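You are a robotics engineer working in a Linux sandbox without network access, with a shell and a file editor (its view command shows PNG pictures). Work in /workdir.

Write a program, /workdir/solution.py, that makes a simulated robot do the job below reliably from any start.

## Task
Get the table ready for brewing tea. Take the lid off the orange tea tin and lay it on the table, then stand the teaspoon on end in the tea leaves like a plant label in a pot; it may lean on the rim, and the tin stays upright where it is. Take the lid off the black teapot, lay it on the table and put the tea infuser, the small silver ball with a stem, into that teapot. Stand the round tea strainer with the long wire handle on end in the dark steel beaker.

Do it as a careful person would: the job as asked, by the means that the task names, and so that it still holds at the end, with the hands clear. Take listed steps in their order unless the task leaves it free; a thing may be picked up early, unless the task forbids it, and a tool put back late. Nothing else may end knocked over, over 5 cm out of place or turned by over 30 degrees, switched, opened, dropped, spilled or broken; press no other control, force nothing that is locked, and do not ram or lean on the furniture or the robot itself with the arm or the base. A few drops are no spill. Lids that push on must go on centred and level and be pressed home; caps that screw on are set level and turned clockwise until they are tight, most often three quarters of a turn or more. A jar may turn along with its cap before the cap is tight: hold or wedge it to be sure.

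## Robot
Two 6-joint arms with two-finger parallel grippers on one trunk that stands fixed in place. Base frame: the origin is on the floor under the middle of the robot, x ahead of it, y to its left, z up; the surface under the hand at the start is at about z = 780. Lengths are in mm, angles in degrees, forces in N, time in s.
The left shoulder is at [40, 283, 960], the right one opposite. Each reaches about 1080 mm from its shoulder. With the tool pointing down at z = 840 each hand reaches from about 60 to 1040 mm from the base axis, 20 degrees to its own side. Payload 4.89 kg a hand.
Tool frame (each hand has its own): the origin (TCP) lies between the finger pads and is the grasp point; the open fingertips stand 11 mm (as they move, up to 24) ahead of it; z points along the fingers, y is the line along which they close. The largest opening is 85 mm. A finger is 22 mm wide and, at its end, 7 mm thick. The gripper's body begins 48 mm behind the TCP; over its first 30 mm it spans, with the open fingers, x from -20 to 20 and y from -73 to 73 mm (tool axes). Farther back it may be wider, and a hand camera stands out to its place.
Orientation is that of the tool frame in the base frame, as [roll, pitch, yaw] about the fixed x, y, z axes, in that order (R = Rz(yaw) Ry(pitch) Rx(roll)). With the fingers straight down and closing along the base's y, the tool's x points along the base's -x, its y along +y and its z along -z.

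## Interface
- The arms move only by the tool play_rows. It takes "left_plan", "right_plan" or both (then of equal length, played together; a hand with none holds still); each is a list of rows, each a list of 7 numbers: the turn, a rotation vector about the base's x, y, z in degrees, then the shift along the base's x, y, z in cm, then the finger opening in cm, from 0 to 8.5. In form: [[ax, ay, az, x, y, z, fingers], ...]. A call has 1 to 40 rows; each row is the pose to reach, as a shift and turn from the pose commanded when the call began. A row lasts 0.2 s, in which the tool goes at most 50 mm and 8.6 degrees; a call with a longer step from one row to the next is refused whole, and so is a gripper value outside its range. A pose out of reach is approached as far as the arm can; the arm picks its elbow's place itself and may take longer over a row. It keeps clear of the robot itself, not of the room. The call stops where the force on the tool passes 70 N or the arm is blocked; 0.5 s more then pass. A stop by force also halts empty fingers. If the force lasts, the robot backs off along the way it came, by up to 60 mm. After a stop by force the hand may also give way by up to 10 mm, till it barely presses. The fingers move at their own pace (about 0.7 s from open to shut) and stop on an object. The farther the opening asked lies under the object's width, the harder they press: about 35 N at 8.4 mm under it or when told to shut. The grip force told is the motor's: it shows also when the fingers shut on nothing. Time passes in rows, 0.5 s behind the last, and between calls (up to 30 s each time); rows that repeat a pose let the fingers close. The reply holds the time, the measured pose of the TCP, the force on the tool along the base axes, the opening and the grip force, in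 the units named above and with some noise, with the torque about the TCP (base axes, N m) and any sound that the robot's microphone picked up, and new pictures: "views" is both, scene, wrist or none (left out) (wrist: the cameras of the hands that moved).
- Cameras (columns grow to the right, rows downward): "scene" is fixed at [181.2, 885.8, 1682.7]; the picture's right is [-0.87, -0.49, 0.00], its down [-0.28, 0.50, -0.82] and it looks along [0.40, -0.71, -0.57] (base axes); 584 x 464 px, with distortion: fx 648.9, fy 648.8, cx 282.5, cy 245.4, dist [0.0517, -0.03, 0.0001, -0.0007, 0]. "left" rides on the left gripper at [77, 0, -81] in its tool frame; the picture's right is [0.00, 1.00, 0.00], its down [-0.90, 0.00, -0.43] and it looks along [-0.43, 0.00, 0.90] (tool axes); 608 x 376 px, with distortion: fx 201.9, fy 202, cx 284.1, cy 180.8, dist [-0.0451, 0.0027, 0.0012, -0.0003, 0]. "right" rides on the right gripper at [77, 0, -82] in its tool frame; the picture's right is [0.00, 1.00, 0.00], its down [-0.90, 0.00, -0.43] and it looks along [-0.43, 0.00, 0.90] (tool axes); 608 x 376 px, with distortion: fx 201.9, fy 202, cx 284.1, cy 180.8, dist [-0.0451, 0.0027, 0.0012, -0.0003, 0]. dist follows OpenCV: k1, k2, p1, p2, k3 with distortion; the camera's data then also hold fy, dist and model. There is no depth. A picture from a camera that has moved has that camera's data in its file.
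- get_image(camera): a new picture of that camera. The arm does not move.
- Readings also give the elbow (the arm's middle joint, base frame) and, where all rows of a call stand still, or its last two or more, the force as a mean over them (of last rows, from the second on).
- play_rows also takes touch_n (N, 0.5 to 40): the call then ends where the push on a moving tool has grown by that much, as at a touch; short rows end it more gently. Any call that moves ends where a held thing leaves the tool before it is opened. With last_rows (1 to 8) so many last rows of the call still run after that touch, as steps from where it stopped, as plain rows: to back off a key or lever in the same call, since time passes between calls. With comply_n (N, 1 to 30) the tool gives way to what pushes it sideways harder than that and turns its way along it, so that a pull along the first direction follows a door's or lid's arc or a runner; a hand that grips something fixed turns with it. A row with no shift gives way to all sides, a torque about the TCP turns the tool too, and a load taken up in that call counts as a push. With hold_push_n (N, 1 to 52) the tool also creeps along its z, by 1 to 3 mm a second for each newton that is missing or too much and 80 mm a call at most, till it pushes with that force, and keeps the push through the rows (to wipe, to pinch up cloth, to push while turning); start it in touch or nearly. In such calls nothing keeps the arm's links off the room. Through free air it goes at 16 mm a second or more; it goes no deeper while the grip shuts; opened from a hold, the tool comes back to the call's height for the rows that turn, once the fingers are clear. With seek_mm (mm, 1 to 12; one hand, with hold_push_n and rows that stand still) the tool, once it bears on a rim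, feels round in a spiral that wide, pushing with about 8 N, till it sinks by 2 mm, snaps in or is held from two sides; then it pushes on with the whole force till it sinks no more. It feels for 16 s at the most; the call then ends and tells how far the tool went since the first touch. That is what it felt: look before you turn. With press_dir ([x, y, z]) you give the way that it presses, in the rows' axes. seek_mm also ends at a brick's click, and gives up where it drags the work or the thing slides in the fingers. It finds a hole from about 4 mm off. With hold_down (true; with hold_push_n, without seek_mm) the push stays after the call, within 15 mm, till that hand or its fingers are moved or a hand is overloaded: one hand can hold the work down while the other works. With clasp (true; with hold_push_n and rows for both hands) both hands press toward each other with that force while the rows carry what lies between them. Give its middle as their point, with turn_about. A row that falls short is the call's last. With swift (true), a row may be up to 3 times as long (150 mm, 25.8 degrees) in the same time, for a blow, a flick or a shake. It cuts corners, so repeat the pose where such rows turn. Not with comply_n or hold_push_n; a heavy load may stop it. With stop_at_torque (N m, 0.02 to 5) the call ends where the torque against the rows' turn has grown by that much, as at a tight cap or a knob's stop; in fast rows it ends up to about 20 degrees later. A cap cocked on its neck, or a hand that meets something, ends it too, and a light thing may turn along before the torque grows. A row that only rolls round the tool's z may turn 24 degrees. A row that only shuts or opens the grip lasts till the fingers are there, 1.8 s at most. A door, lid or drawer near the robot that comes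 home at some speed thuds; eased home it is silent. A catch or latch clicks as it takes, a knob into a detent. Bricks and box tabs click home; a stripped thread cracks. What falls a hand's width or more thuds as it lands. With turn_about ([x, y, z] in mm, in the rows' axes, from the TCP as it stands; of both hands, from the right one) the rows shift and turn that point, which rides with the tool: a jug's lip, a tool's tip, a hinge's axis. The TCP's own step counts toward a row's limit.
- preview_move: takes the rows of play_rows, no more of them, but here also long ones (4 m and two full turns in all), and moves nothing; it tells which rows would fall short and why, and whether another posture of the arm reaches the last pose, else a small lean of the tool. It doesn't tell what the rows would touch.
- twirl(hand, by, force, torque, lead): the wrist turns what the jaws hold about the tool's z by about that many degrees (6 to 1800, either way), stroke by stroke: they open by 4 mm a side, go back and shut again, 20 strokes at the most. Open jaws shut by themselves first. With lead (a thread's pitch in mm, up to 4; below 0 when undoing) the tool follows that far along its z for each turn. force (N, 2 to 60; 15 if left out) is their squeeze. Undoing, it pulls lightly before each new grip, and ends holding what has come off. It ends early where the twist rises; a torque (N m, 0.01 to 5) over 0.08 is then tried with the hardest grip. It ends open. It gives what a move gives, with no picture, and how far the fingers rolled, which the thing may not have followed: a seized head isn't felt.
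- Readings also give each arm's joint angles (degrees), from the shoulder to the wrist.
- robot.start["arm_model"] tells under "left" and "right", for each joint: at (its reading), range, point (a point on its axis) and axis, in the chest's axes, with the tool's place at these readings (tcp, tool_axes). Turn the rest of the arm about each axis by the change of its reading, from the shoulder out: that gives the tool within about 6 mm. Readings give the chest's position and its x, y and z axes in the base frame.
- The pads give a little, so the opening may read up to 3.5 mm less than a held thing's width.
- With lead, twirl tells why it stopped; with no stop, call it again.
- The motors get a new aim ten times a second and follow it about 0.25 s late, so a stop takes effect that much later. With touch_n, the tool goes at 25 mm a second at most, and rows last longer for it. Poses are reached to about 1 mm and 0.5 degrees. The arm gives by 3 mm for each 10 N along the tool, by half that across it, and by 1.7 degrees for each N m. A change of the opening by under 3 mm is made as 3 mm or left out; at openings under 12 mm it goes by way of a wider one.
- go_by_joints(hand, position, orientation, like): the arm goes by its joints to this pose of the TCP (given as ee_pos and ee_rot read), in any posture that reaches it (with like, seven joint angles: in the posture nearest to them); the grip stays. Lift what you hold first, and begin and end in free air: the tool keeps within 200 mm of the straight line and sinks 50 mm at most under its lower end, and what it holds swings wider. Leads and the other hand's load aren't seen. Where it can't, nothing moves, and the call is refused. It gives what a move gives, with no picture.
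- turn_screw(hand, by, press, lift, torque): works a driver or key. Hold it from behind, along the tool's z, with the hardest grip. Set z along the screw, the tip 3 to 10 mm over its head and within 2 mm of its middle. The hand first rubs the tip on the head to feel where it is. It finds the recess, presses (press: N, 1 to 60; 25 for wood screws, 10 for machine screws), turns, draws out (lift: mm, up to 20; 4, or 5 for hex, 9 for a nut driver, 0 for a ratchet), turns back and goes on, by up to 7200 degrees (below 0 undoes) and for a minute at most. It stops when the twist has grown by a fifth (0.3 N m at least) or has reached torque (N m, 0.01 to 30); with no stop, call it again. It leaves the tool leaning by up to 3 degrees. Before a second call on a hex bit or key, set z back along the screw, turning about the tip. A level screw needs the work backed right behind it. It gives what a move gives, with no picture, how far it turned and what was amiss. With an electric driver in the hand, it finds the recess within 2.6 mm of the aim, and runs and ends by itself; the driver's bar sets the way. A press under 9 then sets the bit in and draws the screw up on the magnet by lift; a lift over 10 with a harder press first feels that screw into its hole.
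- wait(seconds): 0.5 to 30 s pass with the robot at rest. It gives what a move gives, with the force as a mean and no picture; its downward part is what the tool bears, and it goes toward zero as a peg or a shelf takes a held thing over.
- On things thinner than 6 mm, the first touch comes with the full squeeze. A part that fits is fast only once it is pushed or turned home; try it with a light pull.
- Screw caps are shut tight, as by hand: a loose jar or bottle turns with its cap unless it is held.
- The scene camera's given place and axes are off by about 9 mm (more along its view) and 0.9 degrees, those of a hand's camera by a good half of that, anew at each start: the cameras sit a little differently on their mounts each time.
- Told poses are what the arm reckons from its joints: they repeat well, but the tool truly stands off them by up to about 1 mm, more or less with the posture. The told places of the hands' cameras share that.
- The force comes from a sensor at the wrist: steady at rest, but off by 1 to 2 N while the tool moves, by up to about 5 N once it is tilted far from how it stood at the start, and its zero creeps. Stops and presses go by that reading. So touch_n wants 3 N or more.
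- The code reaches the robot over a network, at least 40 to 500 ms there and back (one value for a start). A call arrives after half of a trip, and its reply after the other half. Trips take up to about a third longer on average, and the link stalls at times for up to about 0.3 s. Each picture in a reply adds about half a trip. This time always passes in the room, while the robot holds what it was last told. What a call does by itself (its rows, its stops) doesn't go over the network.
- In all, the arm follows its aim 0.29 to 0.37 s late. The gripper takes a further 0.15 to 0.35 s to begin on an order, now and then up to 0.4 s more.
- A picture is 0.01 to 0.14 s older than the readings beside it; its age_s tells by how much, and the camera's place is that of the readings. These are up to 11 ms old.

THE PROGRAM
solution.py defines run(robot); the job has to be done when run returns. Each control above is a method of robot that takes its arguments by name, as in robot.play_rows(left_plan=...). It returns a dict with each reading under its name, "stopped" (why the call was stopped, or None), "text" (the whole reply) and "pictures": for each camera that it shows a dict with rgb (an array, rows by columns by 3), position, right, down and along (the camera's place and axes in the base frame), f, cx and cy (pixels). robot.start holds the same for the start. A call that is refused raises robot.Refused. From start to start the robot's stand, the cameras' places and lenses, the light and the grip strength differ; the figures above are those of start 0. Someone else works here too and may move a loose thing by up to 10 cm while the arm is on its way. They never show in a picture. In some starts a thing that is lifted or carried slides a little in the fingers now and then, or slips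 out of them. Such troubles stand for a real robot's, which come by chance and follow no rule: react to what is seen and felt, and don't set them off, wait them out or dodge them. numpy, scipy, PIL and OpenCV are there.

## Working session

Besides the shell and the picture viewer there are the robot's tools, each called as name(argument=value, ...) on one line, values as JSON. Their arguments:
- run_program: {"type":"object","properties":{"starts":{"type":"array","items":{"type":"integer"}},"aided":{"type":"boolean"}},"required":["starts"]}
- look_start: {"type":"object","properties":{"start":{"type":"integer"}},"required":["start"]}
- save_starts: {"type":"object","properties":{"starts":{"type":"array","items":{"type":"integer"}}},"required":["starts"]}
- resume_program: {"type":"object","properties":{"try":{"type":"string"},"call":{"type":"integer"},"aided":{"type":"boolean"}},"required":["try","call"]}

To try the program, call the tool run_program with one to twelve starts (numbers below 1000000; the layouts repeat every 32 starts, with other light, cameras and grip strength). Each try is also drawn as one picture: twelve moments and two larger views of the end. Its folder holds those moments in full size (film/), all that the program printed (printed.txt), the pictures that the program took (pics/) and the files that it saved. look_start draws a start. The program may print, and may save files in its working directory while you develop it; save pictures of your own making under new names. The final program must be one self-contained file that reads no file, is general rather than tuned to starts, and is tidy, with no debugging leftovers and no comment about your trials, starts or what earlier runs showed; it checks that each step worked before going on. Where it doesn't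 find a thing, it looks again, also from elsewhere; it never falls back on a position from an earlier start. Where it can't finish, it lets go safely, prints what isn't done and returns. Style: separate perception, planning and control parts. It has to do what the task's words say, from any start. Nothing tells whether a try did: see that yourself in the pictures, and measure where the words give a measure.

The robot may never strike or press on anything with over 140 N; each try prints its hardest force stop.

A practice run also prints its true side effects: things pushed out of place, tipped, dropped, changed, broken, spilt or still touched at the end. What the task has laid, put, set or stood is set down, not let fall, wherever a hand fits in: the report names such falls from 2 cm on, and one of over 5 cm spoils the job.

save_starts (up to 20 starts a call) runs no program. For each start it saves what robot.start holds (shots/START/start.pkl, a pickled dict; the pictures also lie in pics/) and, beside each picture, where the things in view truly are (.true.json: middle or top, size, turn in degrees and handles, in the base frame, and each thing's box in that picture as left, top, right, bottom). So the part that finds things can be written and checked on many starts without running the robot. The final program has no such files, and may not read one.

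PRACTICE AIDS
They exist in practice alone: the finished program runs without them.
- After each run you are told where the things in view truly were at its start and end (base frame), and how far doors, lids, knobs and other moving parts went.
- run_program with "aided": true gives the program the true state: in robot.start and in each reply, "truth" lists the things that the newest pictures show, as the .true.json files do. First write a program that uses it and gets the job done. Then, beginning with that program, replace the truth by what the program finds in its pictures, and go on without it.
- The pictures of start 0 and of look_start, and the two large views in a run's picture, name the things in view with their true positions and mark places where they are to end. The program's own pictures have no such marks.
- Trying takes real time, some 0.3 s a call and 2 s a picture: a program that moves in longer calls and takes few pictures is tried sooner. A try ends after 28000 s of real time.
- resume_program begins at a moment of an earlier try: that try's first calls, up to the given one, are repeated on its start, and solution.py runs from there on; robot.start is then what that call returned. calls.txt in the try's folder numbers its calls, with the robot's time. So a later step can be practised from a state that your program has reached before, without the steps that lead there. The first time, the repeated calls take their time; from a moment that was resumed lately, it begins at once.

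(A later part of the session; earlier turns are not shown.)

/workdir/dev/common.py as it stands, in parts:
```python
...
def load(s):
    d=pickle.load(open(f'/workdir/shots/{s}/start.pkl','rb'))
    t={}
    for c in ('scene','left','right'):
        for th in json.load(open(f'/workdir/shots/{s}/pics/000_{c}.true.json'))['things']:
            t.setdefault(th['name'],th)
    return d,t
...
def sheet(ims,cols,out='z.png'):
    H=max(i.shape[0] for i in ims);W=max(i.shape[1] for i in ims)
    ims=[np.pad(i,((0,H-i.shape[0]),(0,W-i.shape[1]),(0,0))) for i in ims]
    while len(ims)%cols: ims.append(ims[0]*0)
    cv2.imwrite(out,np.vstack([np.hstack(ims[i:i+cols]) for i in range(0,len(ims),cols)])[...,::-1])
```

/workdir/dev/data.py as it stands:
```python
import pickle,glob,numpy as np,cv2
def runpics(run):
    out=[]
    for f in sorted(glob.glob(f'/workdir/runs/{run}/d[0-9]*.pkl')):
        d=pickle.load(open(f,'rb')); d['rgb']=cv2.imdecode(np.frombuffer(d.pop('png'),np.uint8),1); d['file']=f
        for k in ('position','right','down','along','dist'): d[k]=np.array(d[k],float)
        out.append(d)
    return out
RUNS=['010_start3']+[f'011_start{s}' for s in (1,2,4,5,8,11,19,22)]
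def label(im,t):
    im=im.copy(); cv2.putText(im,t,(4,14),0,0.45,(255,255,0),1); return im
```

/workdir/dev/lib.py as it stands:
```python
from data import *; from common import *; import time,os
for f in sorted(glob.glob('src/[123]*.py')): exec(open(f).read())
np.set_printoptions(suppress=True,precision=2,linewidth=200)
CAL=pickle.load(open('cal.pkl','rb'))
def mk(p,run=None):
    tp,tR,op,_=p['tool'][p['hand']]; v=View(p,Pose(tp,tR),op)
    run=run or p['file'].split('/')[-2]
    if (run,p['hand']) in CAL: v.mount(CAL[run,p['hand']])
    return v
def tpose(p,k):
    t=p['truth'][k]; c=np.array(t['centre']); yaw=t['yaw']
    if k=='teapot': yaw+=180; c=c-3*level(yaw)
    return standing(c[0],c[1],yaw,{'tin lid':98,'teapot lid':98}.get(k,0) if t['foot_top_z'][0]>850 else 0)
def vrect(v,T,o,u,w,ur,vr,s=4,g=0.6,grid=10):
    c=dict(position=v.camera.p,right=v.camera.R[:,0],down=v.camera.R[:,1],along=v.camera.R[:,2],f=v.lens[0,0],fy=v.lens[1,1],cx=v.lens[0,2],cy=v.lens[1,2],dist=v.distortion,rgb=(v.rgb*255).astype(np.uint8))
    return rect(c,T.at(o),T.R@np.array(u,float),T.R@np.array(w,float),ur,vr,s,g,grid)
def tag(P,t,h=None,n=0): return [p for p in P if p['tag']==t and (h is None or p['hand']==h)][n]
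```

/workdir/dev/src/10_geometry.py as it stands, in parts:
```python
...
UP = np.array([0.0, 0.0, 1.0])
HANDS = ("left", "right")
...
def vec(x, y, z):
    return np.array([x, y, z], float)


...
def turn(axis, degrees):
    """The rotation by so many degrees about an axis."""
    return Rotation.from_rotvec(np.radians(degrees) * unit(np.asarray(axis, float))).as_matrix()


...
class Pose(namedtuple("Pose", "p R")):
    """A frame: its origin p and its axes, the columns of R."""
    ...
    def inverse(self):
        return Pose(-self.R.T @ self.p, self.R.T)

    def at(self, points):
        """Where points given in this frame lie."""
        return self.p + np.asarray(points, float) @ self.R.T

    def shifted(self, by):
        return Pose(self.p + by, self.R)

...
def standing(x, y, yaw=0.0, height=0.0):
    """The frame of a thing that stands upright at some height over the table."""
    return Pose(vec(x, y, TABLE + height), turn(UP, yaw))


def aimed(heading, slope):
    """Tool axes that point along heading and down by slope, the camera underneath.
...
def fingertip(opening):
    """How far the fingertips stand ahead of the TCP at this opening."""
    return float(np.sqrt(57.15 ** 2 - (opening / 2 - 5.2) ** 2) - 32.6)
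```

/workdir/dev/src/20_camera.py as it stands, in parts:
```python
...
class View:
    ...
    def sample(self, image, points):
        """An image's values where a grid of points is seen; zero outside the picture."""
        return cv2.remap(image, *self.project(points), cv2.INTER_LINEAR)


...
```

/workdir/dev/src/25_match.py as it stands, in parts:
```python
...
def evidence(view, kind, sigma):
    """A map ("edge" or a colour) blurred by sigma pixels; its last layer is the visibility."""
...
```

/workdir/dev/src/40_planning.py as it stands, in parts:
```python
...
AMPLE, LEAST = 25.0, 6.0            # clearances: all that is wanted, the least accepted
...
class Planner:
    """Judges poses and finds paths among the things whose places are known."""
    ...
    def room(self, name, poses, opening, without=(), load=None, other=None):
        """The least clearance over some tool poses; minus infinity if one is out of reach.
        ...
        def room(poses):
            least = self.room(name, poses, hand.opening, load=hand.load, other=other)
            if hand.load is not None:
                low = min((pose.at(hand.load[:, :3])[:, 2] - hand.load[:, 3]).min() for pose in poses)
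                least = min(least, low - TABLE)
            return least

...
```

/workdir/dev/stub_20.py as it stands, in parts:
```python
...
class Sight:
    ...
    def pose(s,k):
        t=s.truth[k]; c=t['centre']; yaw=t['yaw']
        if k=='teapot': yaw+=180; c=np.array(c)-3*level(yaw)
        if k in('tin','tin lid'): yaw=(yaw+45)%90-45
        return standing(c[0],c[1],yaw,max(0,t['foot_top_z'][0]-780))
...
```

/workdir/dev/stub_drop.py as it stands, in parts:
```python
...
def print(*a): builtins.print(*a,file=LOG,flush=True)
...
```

```bash
cd /workdir/runs && cat 011_start5/printed.txt | cut -c1-230; for r in 011_start{1,2,4,11,19,22}; do echo $r; grep -E "^  (spoon|strainer|infuser) " $r/printed.txt | cut -c1-200; done; ls 011_start5 | grep -v pkl
```

```text
['beaker', 'infuser', 'spoon', 'strainer', 'teapot', 'teapot lid', 'tin', 'tin lid']
tin grips right [ 0.74  0.   -0.67] left [-0.  0. -1.] [ 1. -0. -0.]
  hold stop False
  hold 73.5
  lid stop False [ 0.1 -0.1  0.1]
  lid 81.7
   lifted tin lid: tin lid in hand [-0. -1.  6.] yaw -90.0 tilt 0 w 81.7 tcp [830. 150. 943.]
   over spot tin lid: tin lid in hand [-0. -1.  7.] yaw -90.0 tilt 0 w 81.7 tcp [890. 390. 830.]
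  set tin lid True [-0.3  0.2 -0.1]
  laid {'name': 'lid', 'centre': [890.0, 391.0, 789.0], 'size': [82.0, 82.0, 18.0], 'yaw': -90.0, 'tilt': 0, 'foot_top_z': [780.0, 798.0]}
  down spoon left [ 0.57 -0.   -0.82] True [ 0.6 -0.1 -0.3]
   MOVED spoon at spoon 74 {'name': 'teaspoon', 'centre': [726.0, 146.0, 787.0], 'size': [140.0, 29.0, 14.0], 'yaw': 86.0, 'tilt': 0, 'foot_top_z': [780.0, 794.0], 'handles': [[725.0, 127.0, 787.0]]} tcp [660. 135. 807.]
  down spoon left [ 0.57 -0.   -0.82] True [ 0.  -0.1 -0.4]
  grip spoon 8.4 [ 0.9 -0.7  0.4]
   lifted spoon: spoon in hand [25.  0. 42.] yaw 86.0 tilt 0 w 8.4 tcp [723. 101. 857.]
  plant [ 0.79 -0.28 -0.55] [816. 156. 899.]
   over tin: spoon in hand [25.  1. 44.] yaw -9.0 tilt 93 w 8.4 tcp [ 815.  157. 1034.]
   in tin: spoon in hand [25.  1. 44.] yaw -9.0 tilt 93 w 8.4 tcp [815. 156. 989.]
  plant stop False [-0.3  0.1 -2.6]
   planted: spoon in hand [21.  1. 40.] yaw -11.0 tilt 93 w 8.0 tcp [815. 156. 896.]
  spoon {'name': 'teaspoon', 'centre': [829.0, 151.0, 859.0], 'size': [140.0, 29.0, 14.0], 'yaw': 16.0, 'tilt': 93, 'foot_top_z': [789.0, 930.0], 'handles': [[828.0, 151.0, 879.0]]}
   MOVED tin inspect tin 4 {'name': 'tea tin', 'centre': [826.0, 153.0, 836.0], 'size': [74.0, 74.0, 113.0], 'yaw': -88.0, 'tilt': 0, 'foot_top_z': [780.0, 893.0]} tcp [857. 151. 995.]
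  down teapot lid right [ 0.  0. -1.] False [ 0.2 -0.2  0.5]
  grip teapot lid 18.1 [-0.1 -0.3  0.9]
   lifted teapot lid: teapot lid in hand [-0.  2. 30.] yaw -90.0 tilt 0 w 18.1 tcp [ 780. -150.  966.]
   over spot teapot lid: teapot lid in hand [ 0.  1. 30.] yaw -90.0 tilt 0 w 18.1 tcp [ 920. -250.  863.]
  set teapot lid True [ 0.5  0.  -0.1]
  laid {'name': 'teapot lid', 'centre': [920.0, -250.0, 798.0], 'size': [77.0, 77.0, 36.0], 'yaw': -90.0, 'tilt': 0, 'foot_top_z': [780.0, 816.0], 'handles': [[920.0, -250.0, 812.0]]}
  down infuser right [ 0.  0. -1.] False [-0.3 -0.2  0.3]
  grip infuser 16.0 [-0.8 -0.6  0.9]
   lifted infuser: infuser in hand [-1.  0. 61.] yaw -90.0 tilt 1 w 16.0 tcp [ 599. -150.  946.]
   over teapot: infuser in hand [-0.  1. 62.] yaw -90.0 tilt 1 w 16.0 tcp [ 779. -150. 1030.]
  infuser stop True [ 0.4 -0.1  0.2]
   infuser in: infuser in hand [ 0.  1. 62.] yaw -90.0 tilt 0 w 16.0 tcp [ 780. -150.  904.]
  infuser {'name': 'tea infuser', 'centre': [779.0, -150.0, 842.0], 'size': [42.0, 42.0, 110.0], 'yaw': -90.0, 'tilt': 0, 'foot_top_z': [787.0, 897.0]}
  down strainer left [-0.5  -0.   -0.87] False [-0.4  0.1 -0.5]
  grip strainer 64.5 [0.6 0.4 1.1]
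   lifted strainer: strainer in hand [37. -0. 39.] yaw 0.0 tilt 1 w 64.5 tcp [632.  20. 869.]
  stand [ 0.71 -0.12 -0.69] [739. 302. 932.]
   over beaker: strainer in hand [38.  1. 40.] yaw -10.0 tilt 76 w 64.5 tcp [ 739.  302. 1067.]
  stand stop True [ 0.  -0.3  0.7]
   strainer in: strainer in hand [38.  1. 38.] yaw -8.0 tilt 76 w 64.5 tcp [739. 302. 933.]
  lean stop False
   strainer leant: strainer in hand [39.  1. 39.] yaw 2.0 tilt 88 w 64.5 tcp [708. 307. 930.]
  strainer {'name': 'tea strainer', 'centre': [721.0, 305.0, 877.0], 'size': [184.0, 65.0, 47.0], 'yaw': -28.0, 'tilt': 89, 'foot_top_z': [784.0, 969.0], 'handles': [[730.0, 304.0, 836.0]]}
  strainer {'name': 'tea strainer', 'centre': [721.0, 305.0, 877.0], 'size': [184.0, 65.0, 47.0], 'yaw': -28.0, 'tilt': 89, 'foot_top_z': [784.0, 969.0], 'handles': [[730.0, 304.0, 836.0]]}
011_start1
  spoon {'name': 'teaspoon', 'centre': [780.0, 145.0, 855.0], 'size': [140.0, 29.0, 14.0], 'yaw': 34.0, 'tilt': 93, 'foot_top_z': [784.0, 926.0], 'handles': [[779.0, 144.0, 874.0]]}
  infuser stop True [-0.4  0.7 -1.2]
  infuser {'name': 'tea infuser', 'centre': [729.0, -149.0, 842.0], 'size': [42.0, 42.0, 110.0], 'yaw': -84.0, 'tilt': 0, 'foot_top_z': [787.0, 897.0]}
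  strainer {'name': 'tea strainer', 'centre': [671.0, 306.0, 877.0], 'size': [184.0, 65.0, 47.0], 'yaw': -13.0, 'tilt': 87, 'foot_top_z': [784.0, 971.0], 'handles': [[678.0, 305.0, 837.0]]}
  strainer {'name': 'tea strainer', 'centre': [671.0, 306.0, 877.0], 'size': [184.0, 65.0, 47.0], 'yaw': -13.0, 'tilt': 87, 'foot_top_z': [784.0, 971.0], 'handles': [[678.0, 305.0, 837.0]]}
011_start2
  spoon {'name': 'teaspoon', 'centre': [827.0, 142.0, 855.0], 'size': [140.0, 29.0, 14.0], 'yaw': 27.0, 'tilt': 95, 'foot_top_z': [784.0, 926.0], 'handles': [[825.0, 141.0, 874.0]]}
  infuser stop True [ 0.9 -0.  -0.2]
  infuser {'name': 'tea infuser', 'centre': [781.0, -150.0, 842.0], 'size': [42.0, 42.0, 110.0], 'yaw': -90.0, 'tilt': 0, 'foot_top_z': [787.0, 897.0]}
  strainer {'name': 'tea strainer', 'centre': [720.0, 305.0, 877.0], 'size': [184.0, 65.0, 47.0], 'yaw': -7.0, 'tilt': 88, 'foot_top_z': [784.0, 970.0], 'handles': [[729.0, 303.0, 836.0]]}
  strainer {'name': 'tea strainer', 'centre': [720.0, 305.0, 877.0], 'size': [184.0, 65.0, 47.0], 'yaw': -7.0, 'tilt': 88, 'foot_top_z': [784.0, 970.0], 'handles': [[729.0, 303.0, 836.0]]}
011_start4
  spoon {'name': 'teaspoon', 'centre': [782.0, 135.0, 855.0], 'size': [140.0, 29.0, 14.0], 'yaw': 10.0, 'tilt': 96, 'foot_top_z': [784.0, 925.0], 'handles': [[780.0, 135.0, 874.0]]}
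  infuser stop True [ 0.   0.5 -0. ]
  infuser {'name': 'tea infuser', 'centre': [730.0, -150.0, 842.0], 'size': [42.0, 42.0, 110.0], 'yaw': -90.0, 'tilt': 0, 'foot_top_z': [787.0, 897.0]}
  strainer {'name': 'tea strainer', 'centre': [671.0, 306.0, 877.0], 'size': [184.0, 65.0, 47.0], 'yaw': -12.0, 'tilt': 89, 'foot_top_z': [784.0, 969.0], 'handles': [[679.0, 304.0, 836.0]]}
  strainer {'name': 'tea strainer', 'centre': [671.0, 306.0, 877.0], 'size': [184.0, 65.0, 47.0], 'yaw': -12.0, 'tilt': 89, 'foot_top_z': [784.0, 969.0], 'handles': [[679.0, 304.0, 836.0]]}
011_start11
  spoon {'name': 'teaspoon', 'centre': [831.0, 146.0, 856.0], 'size': [140.0, 29.0, 14.0], 'yaw': 27.0, 'tilt': 94, 'foot_top_z': [785.0, 927.0], 'handles': [[829.0, 145.0, 875.0]]}
  infuser stop True [0.9 0.4 0. ]
  infuser {'name': 'tea infuser', 'centre': [780.0, -150.0, 842.0], 'size': [42.0, 42.0, 110.0], 'yaw': -90.0, 'tilt': 0, 'foot_top_z': [787.0, 897.0]}
  strainer {'name': 'tea strainer', 'centre': [721.0, 305.0, 877.0], 'size': [184.0, 65.0, 47.0], 'yaw': -6.0, 'tilt': 88, 'foot_top_z': [784.0, 970.0], 'handles': [[729.0, 303.0, 836.0]]}
  strainer {'name': 'tea strainer', 'centre': [721.0, 305.0, 877.0], 'size': [184.0, 65.0, 47.0], 'yaw': -6.0, 'tilt': 88, 'foot_top_z': [784.0, 970.0], 'handles': [[729.0, 303.0, 836.0]]}
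011_start19
  spoon {'name': 'teaspoon', 'centre': [840.0, 143.0, 856.0], 'size': [140.0, 29.0, 14.0], 'yaw': 122.0, 'tilt': 85, 'foot_top_z': [785.0, 927.0], 'handles': [[841.0, 141.0, 875.0]]}
  infuser stop True [ 0.2 -0.1  0.3]
  infuser {'name': 'tea infuser', 'centre': [780.0, -150.0, 842.0], 'size': [42.0, 42.0, 110.0], 'yaw': -90.0, 'tilt': 0, 'foot_top_z': [787.0, 897.0]}
  strainer {'name': 'tea strainer', 'centre': [721.0, 304.0, 877.0], 'size': [184.0, 65.0, 47.0], 'yaw': 0.0, 'tilt': 89, 'foot_top_z': [784.0, 969.0], 'handles': [[729.0, 303.0, 836.0]]}
  strainer {'name': 'tea strainer', 'centre': [721.0, 304.0, 877.0], 'size': [184.0, 65.0, 47.0], 'yaw': 0.0, 'tilt': 89, 'foot_top_z': [784.0, 969.0], 'handles': [[729.0, 303.0, 836.0]]}
011_start22
  spoon {'name': 'teaspoon', 'centre': [829.0, 153.0, 856.0], 'size': [140.0, 29.0, 14.0], 'yaw': -37.0, 'tilt': 97, 'foot_top_z': [785.0, 926.0], 'handles': [[827.0, 155.0, 875.0]]}
  infuser stop True [0.6 0.1 0.3]
  infuser {'name': 'tea infuser', 'centre': [779.0, -150.0, 842.0], 'size': [42.0, 42.0, 110.0], 'yaw': -90.0, 'tilt': 0, 'foot_top_z': [787.0, 897.0]}
  strainer {'name': 'tea strainer', 'centre': [720.0, 303.0, 877.0], 'size': [184.0, 65.0, 47.0], 'yaw': -12.0, 'tilt': 88, 'foot_top_z': [784.0, 970.0], 'handles': [[728.0, 302.0, 836.0]]}
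  strainer {'name': 'tea strainer', 'centre': [720.0, 303.0, 877.0], 'size': [184.0, 65.0, 47.0], 'yaw': -12.0, 'tilt': 88, 'foot_top_z': [784.0, 970.0], 'handles': [[728.0, 302.0, 836.0]]}
calls.txt
film
film.png
pics
printed.txt
solution.py
```

```bash
cd /workdir/dev && cat > show.py <<'E'
from data import *; from common import *; import sys
r=sys.argv[1]; P=runpics(r)
tags=sys.argv[3:]
sel=[p for p in P if any(p['tag'].startswith(t) for t in tags)]
sheet([label(gam(p['rgb'],0.6),p['tag']+' '+p['hand']) for p in sel],int(sys.argv[2]))
E
python show.py 011_start5 3 'over tin' 'in tin' 'planted' 'released' 'inspect tin' 'over teapot' 'over beaker' 'stood' 'strainer leant'
```

```text
(no output)
```

View /workdir/dev/z.png

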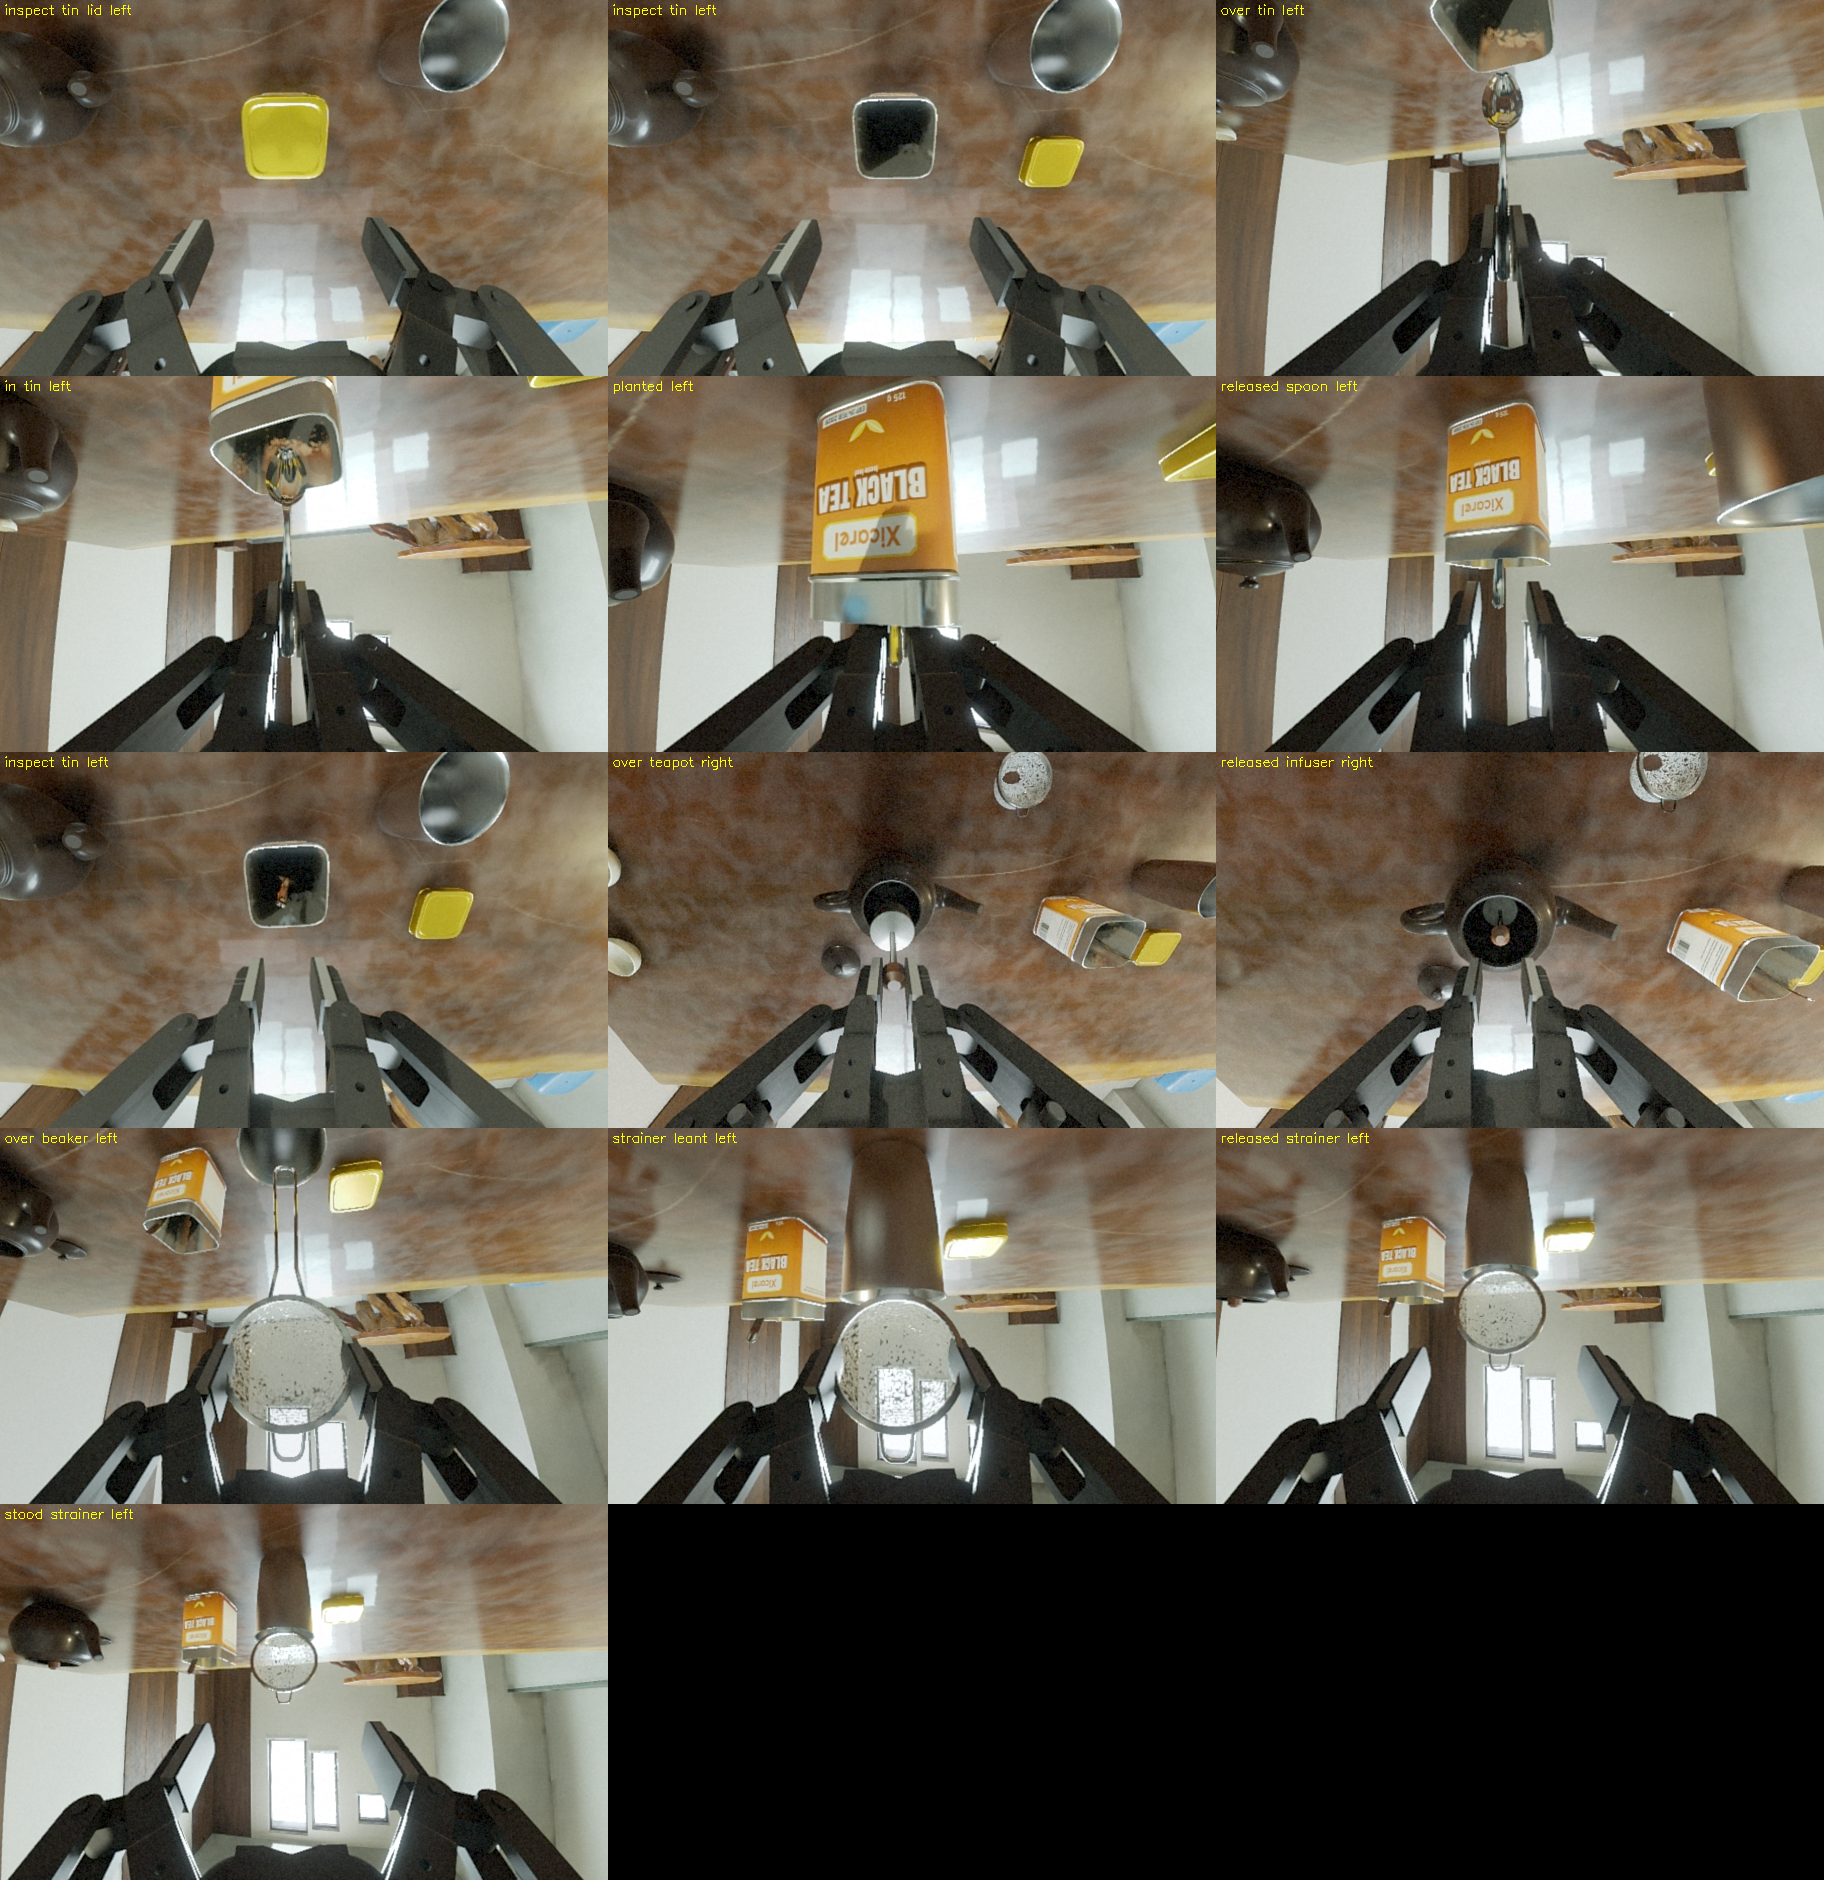

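```bash
cd /workdir/dev && cat > fallen.py <<'E'
from lib import *
R12=[f'012_start{s}' for s in (6,7,9,10,12,13,14,15,16,17)]
D12={r:runpics(r) for r in R12}
def near(k):
    for r in R12:
        P=[p for p in D12[r] if p['tag'] in('near fallen '+k,'fallen '+k)]
        if P: yield r,P,P[-1]['truth'][k]
if __name__=='__main__':
  for k in ('tin lid','spoon','teapot lid','infuser','strainer'):
    for r,P,t in near(k): print(k,r,len(P),t['centre'],t['yaw'],t['tilt'],t['foot_top_z'],t.get('handles'))
E
python fallen.py; python - <<'E'
import pickle
print(list(pickle.load(open('/workdir/dev/cal.pkl','rb')).keys())[-6:])
E
```

```text
tin lid 012_start6 3 [930.0, 324.0, 789.0] 175.0 0 [780.0, 798.0] None
tin lid 012_start7 3 [921.0, 146.0, 789.0] -90.0 0 [780.0, 798.0] None
tin lid 012_start9 3 [932.0, 354.0, 789.0] -135.0 0 [780.0, 798.0] None
tin lid 012_start10 3 [880.0, 143.0, 789.0] -90.0 0 [780.0, 798.0] None
tin lid 012_start12 3 [869.0, 270.0, 789.0] 72.0 180 [780.0, 798.0] None
tin lid 012_start13 3 [924.0, 147.0, 789.0] -88.0 0 [780.0, 798.0] None
tin lid 012_start14 3 [859.0, 291.0, 789.0] 0.0 180 [780.0, 798.0] None
tin lid 012_start15 3 [990.0, 245.0, 789.0] 65.0 0 [780.0, 798.0] None
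tin lid 012_start16 3 [834.0, 270.0, 789.0] 87.0 180 [780.0, 798.0] None
tin lid 012_start17 3 [944.0, 146.0, 789.0] -99.0 180 [780.0, 798.0] None
spoon 012_start6 3 [746.0, 59.0, 787.0] 85.0 0 [780.0, 794.0] [[745.0, 39.0, 787.0]]
spoon 012_start7 3 [723.0, 39.0, 787.0] 51.0 18 [776.0, 799.0] [[711.0, 24.0, 787.0]]
spoon 012_start9 3 [886.0, 139.0, 853.0] 144.0 62 [788.0, 918.0] [[894.0, 133.0, 870.0]]
spoon 012_start10 3 [794.0, 136.0, 851.0] 137.0 72 [781.0, 921.0] [[799.0, 132.0, 869.0]]
spoon 012_start12 3 [873.0, 146.0, 855.0] 40.0 61 [789.0, 920.0] [[865.0, 139.0, 871.0]]
spoon 012_start13 3 [623.0, 70.0, 787.0] 86.0 13 [777.0, 798.0] [[622.0, 51.0, 787.0]]
spoon 012_start14 3 [822.0, 46.0, 787.0] 132.0 0 [780.0, 794.0] [[835.0, 32.0, 787.0]]
spoon 012_start15 3 [595.0, 109.0, 787.0] 48.0 13 [777.0, 798.0] [[582.0, 95.0, 787.0]]
spoon 012_start16 3 [683.0, 79.0, 787.0] 95.0 18 [776.0, 799.0] [[684.0, 59.0, 787.0]]
spoon 012_start17 3 [792.0, 135.0, 852.0] 143.0 69 [784.0, 921.0] [[798.0, 131.0, 870.0]]
teapot lid 012_start6 3 [710.0, -269.0, 798.0] -90.0 0 [780.0, 816.0] [[710.0, -269.0, 812.0]]
teapot lid 012_start7 3 [873.0, -250.0, 798.0] -90.0 0 [780.0, 816.0] [[873.0, -250.0, 812.0]]
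teapot lid 012_start9 3 [830.0, -147.0, 896.0] -90.0 0 [878.0, 914.0] [[830.0, -147.0, 910.0]]
teapot lid 012_start10 3 [870.0, -250.0, 798.0] -90.0 0 [780.0, 816.0] [[870.0, -250.0, 812.0]]
teapot lid 012_start12 3 [713.0, -271.0, 798.0] -90.0 0 [780.0, 816.0] [[713.0, -271.0, 812.0]]
teapot lid 012_start13 3 [763.0, -165.0, 902.0] -90.0 0 [884.0, 920.0] [[763.0, -165.0, 917.0]]
teapot lid 012_start14 3 [905.0, -230.0, 798.0] -90.0 0 [780.0, 816.0] [[905.0, -230.0, 812.0]]
teapot lid 012_start15 3 [812.0, -190.0, 820.0] -108.0 68 [766.0, 875.0] [[823.0, -196.0, 826.0]]
teapot lid 012_start16 3 [780.0, -149.0, 896.0] -90.0 0 [878.0, 914.0] [[780.0, -149.0, 910.0]]
teapot lid 012_start17 3 [869.0, -250.0, 798.0] -90.0 0 [780.0, 816.0] [[869.0, -250.0, 812.0]]
infuser 012_start6 3 [850.0, -156.0, 842.0] -88.0 0 [787.0, 897.0] None
infuser 012_start7 3 [618.0, -48.0, 802.0] -149.0 88 [778.0, 826.0] None
infuser 012_start9 3 [658.0, -224.0, 802.0] -157.0 88 [777.0, 826.0] None
infuser 012_start10 3 [635.0, -124.0, 802.0] -69.0 88 [773.0, 830.0] None
infuser 012_start12 3 [653.0, -149.0, 835.0] -90.0 0 [780.0, 890.0] None
infuser 012_start13 3 [642.0, -143.0, 835.0] -109.0 0 [780.0, 890.0] None
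infuser 012_start14 3 [647.0, -29.0, 814.0] 11.0 73 [771.0, 857.0] None
infuser 012_start15 3 [596.0, -194.0, 802.0] -122.0 88 [775.0, 828.0] None
infuser 012_start16 3 [604.0, -57.0, 802.0] 55.0 88 [775.0, 829.0] None
infuser 012_start17 3 [731.0, -150.0, 842.0] -90.0 0 [787.0, 897.0] None
strainer 012_start6 3 [626.0, 24.0, 804.0] -1.0 3 [778.0, 829.0] [[586.0, 24.0, 794.0]]
strainer 012_start9 3 [608.0, 44.0, 804.0] 3.0 3 [778.0, 829.0] [[568.0, 42.0, 794.0]]
strainer 012_start10 3 [639.0, 151.0, 804.0] 16.0 3 [778.0, 829.0] [[600.0, 140.0, 794.0]]
strainer 012_start12 3 [861.0, 280.0, 855.0] 6.0 64 [758.0, 952.0] [[834.0, 280.0, 887.0]]
strainer 012_start13 3 [603.0, 228.0, 783.0] -14.0 166 [738.0, 827.0] [[563.0, 238.0, 783.0]]
strainer 012_start15 3 [636.0, -147.0, 808.0] 73.0 6 [775.0, 840.0] [[625.0, -187.0, 802.0]]
strainer 012_start16 3 [586.0, 17.0, 804.0] 0.0 3 [778.0, 829.0] [[546.0, 17.0, 794.0]]
strainer 012_start17 3 [589.0, 87.0, 804.0] -6.0 3 [778.0, 829.0] [[549.0, 92.0, 794.0]]
[('012_start6', 'left'), ('012_start6', 'right'), ('012_start7', 'left'), ('012_start7', 'right'), ('012_start9', 'left'), ('012_start9', 'right')]
```

```bash
cd /workdir/dev && cat > v1.py <<'E'
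from fallen import *
ims=[]
for r,P,t in near('infuser'):
    if t['tilt']!=88: continue
    for p in P[1:3]:
        v=mk(p); c=np.array(t['centre'])
        # find the axis heading from the bright stem
        best=None
        for yaw in (t['yaw']+k*90 for k in range(4)):
            T=Pose(c,turn(UP,yaw)); s=v.sample(evidence(v,'steel',2),T.at([[(-38,0,8),(-38,10,8),(-38,-10,8)]]))[0,:,0].mean()
            if best is None or s>best[0]: best=(s,yaw)
        T=Pose(c,turn(UP,best[1])); print(r,t['yaw'],best, T.inverse().at(v.camera.p).round())
        ims.append(vrect(v,T,(0,0,0),(1,0,0),(0,1,0),(-75,75),(-40,40),4,0.7))
sheet(ims,3)
E
python v1.py
```

```text
012_start7 -149.0 (np.float32(0.8055661), -149.0) [ 40. -30. 176.]
012_start7 -149.0 (np.float32(0.79439455), 121.0) [-11.  49. 176.]
012_start9 -157.0 (np.float32(0.6723549), -67.0) [-15. -41. 166.]
012_start9 -157.0 (np.float32(0.6790649), -67.0) [ 22. -38. 166.]
012_start10 -69.0 (np.float32(0.99841), 21.0) [-123.   48.  130.]
012_start10 -69.0 (np.float32(0.92954516), 21.0) [-52. -28. 218.]
012_start15 -122.0 (np.float32(0.73915887), -32.0) [-42. -25. 178.]
012_start15 -122.0 (np.float32(0.88574576), -32.0) [-14. -93. 159.]
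012_start16 55.0 (np.float32(0.82942086), 145.0) [ 36.  27. 174.]
012_start16 55.0 (np.float32(0.86545134), 145.0) [  4.  44. 173.]
```

View /workdir/dev/z.png

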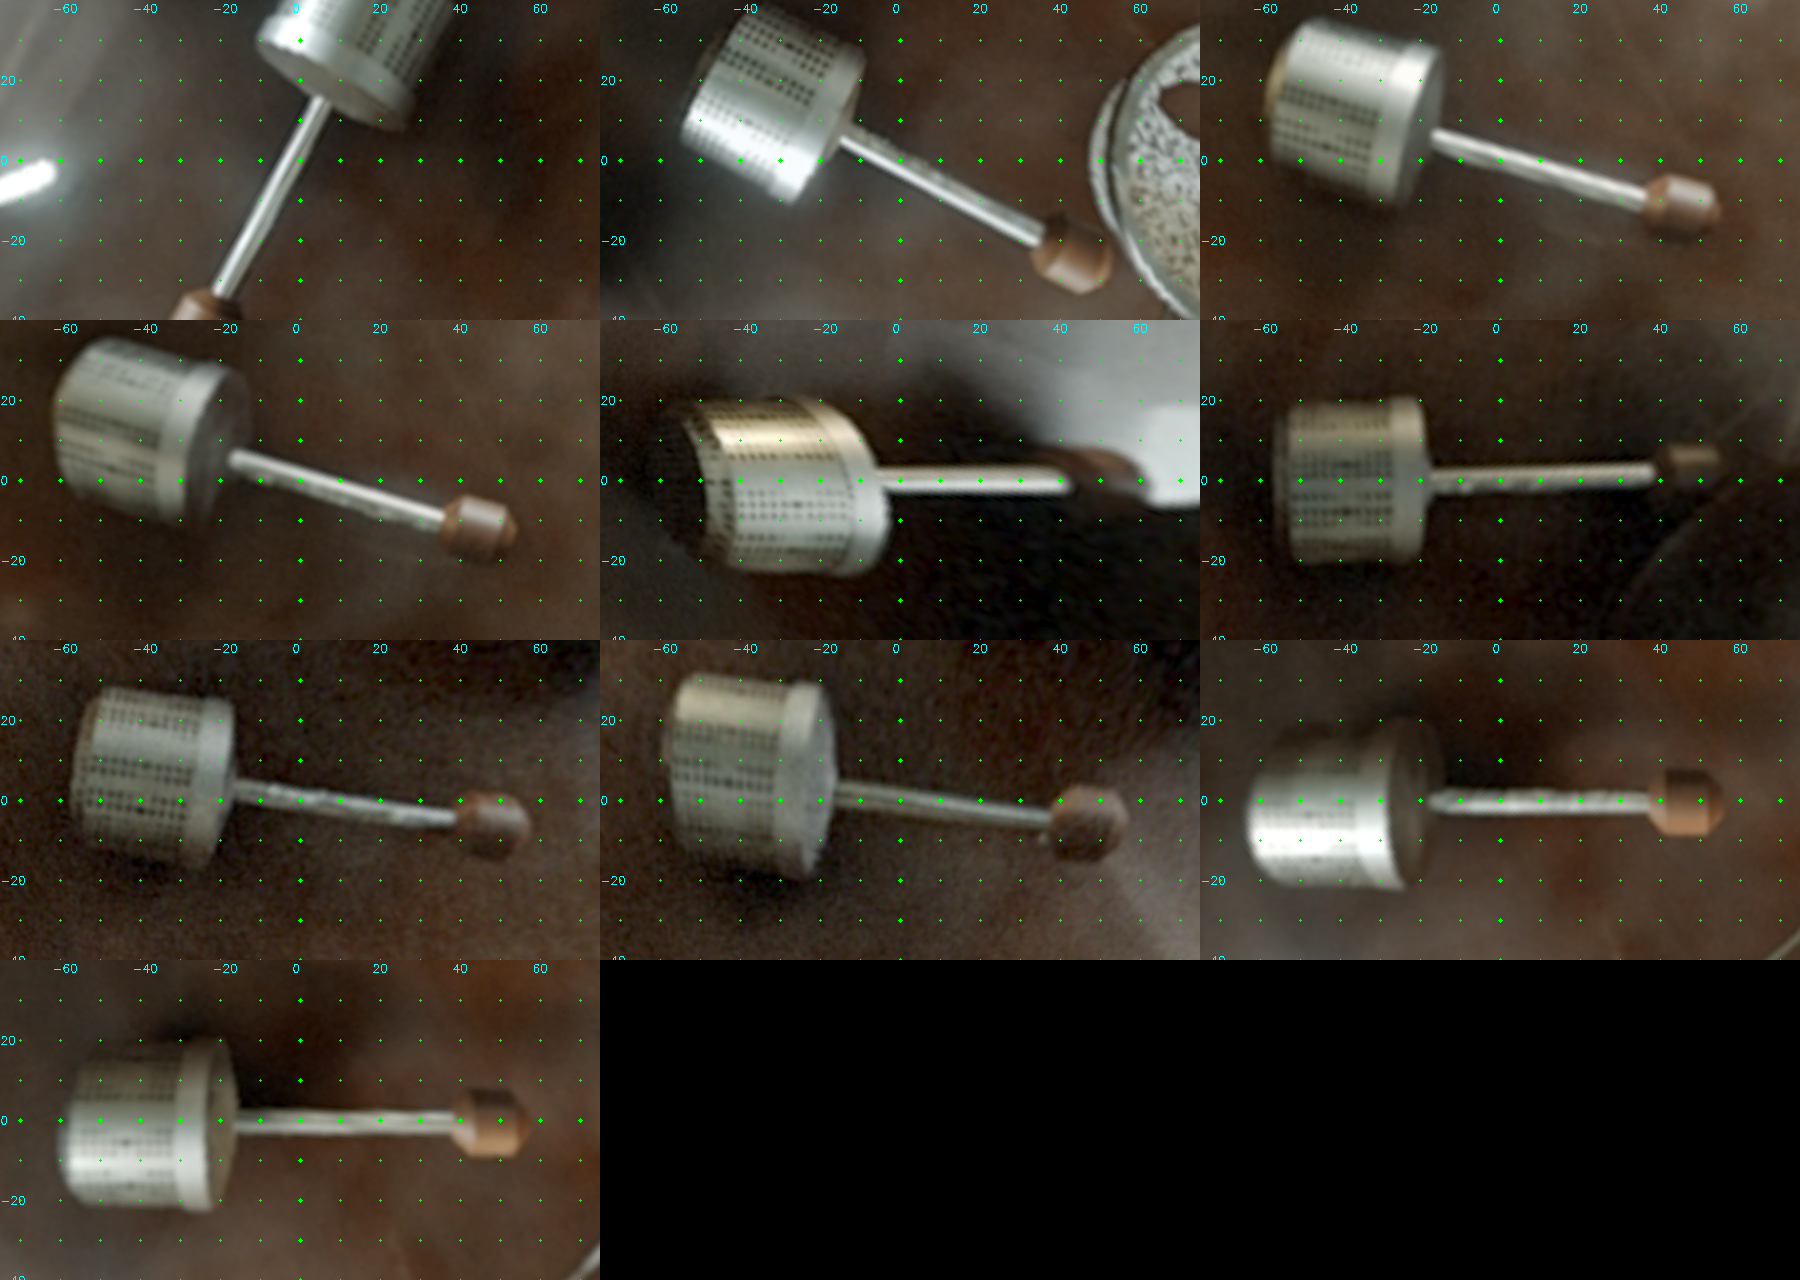

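```bash
cd /workdir/dev && cat > t_cover.py <<'E'
import pickle,glob,numpy as np
for f in ['src/10_geometry.py','stub_20.py','src/40_planning.py']: exec(open(f).read())
start=pickle.load(open('../shots/0/start.pkl','rb'))
print(start['arm_model']['left']['range'])
for dx in (0,-100):
  places={'tin':standing(880+dx,150),'beaker':standing(800+dx,300),'strainer':standing(630+dx,20),'teapot':standing(830+dx,-150,90),'infuser':standing(650+dx,-150)}
  P=Planner(start,places,None)
  for (x,y) in ((710+dx,180),(740+dx,60),(620+dx,200),(900+dx,20),(960+dx,280)):
    out=[]
    for yaw in range(0,360,30):
        places['spoon']=standing(x,y,yaw); best=None
        for tilt in (35,25,15,5,45):
            R=aimed(180,90+tilt); low=fingertip(12)*R[:,2]-11*R[:,0]; g=Pose(vec(-47,0,0)-low,R); pose=places['spoon']@g
            for n in HANDS:
                r=P.room(n,[pose,pose.shifted(50*UP)],28,without=('spoon',))
                if r>=LEAST and best is None: best=f'{n[0]}{tilt}'
        out.append(best or '-')
    print(dx,x,y,' '.join(f'{o:4s}' for o in out))
E
python t_cover.py
```

```text
[[-170.0, 170.0], [-95.0, 112.0], [0.0, 0.0], [2.0, 164.0], [-66.0, 273.0], [-170.0, 170.0], [-175.0, 175.0]]
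0 710 180 l35  l35  l35  l35  l35  l25  l15  l15  l15  l15  l35  l35 
0 740 60 -    -    -    -    -    r25  l15  l15  l15  l35  l35  -   
0 620 200 l35  l35  l35  l35  l35  l35  l35  l35  l35  l35  l35  l35 
0 900 20 -    -    -    -    -    -    -    -    -    l5   l5   l5  
0 960 280 -    l15  l5   -    -    -    -    -    -    l35  l35  l25 
-100 610 180 l35  l35  l35  l35  l35  l25  l15  l15  l15  l15  l35  l35 
-100 640 60 -    -    -    -    -    l25  l15  l15  l15  l35  l35  -   
-100 520 200 l35  l35  l35  l35  l35  l35  l35  l35  l35  l35  l35  l35 
-100 800 20 -    -    -    -    r35  l5   l5   l15  l5   l5   l5   l5  
-100 860 280 -    l15  l5   l15  l15  l5   l5   l15  l35  l35  l35  l25 
```

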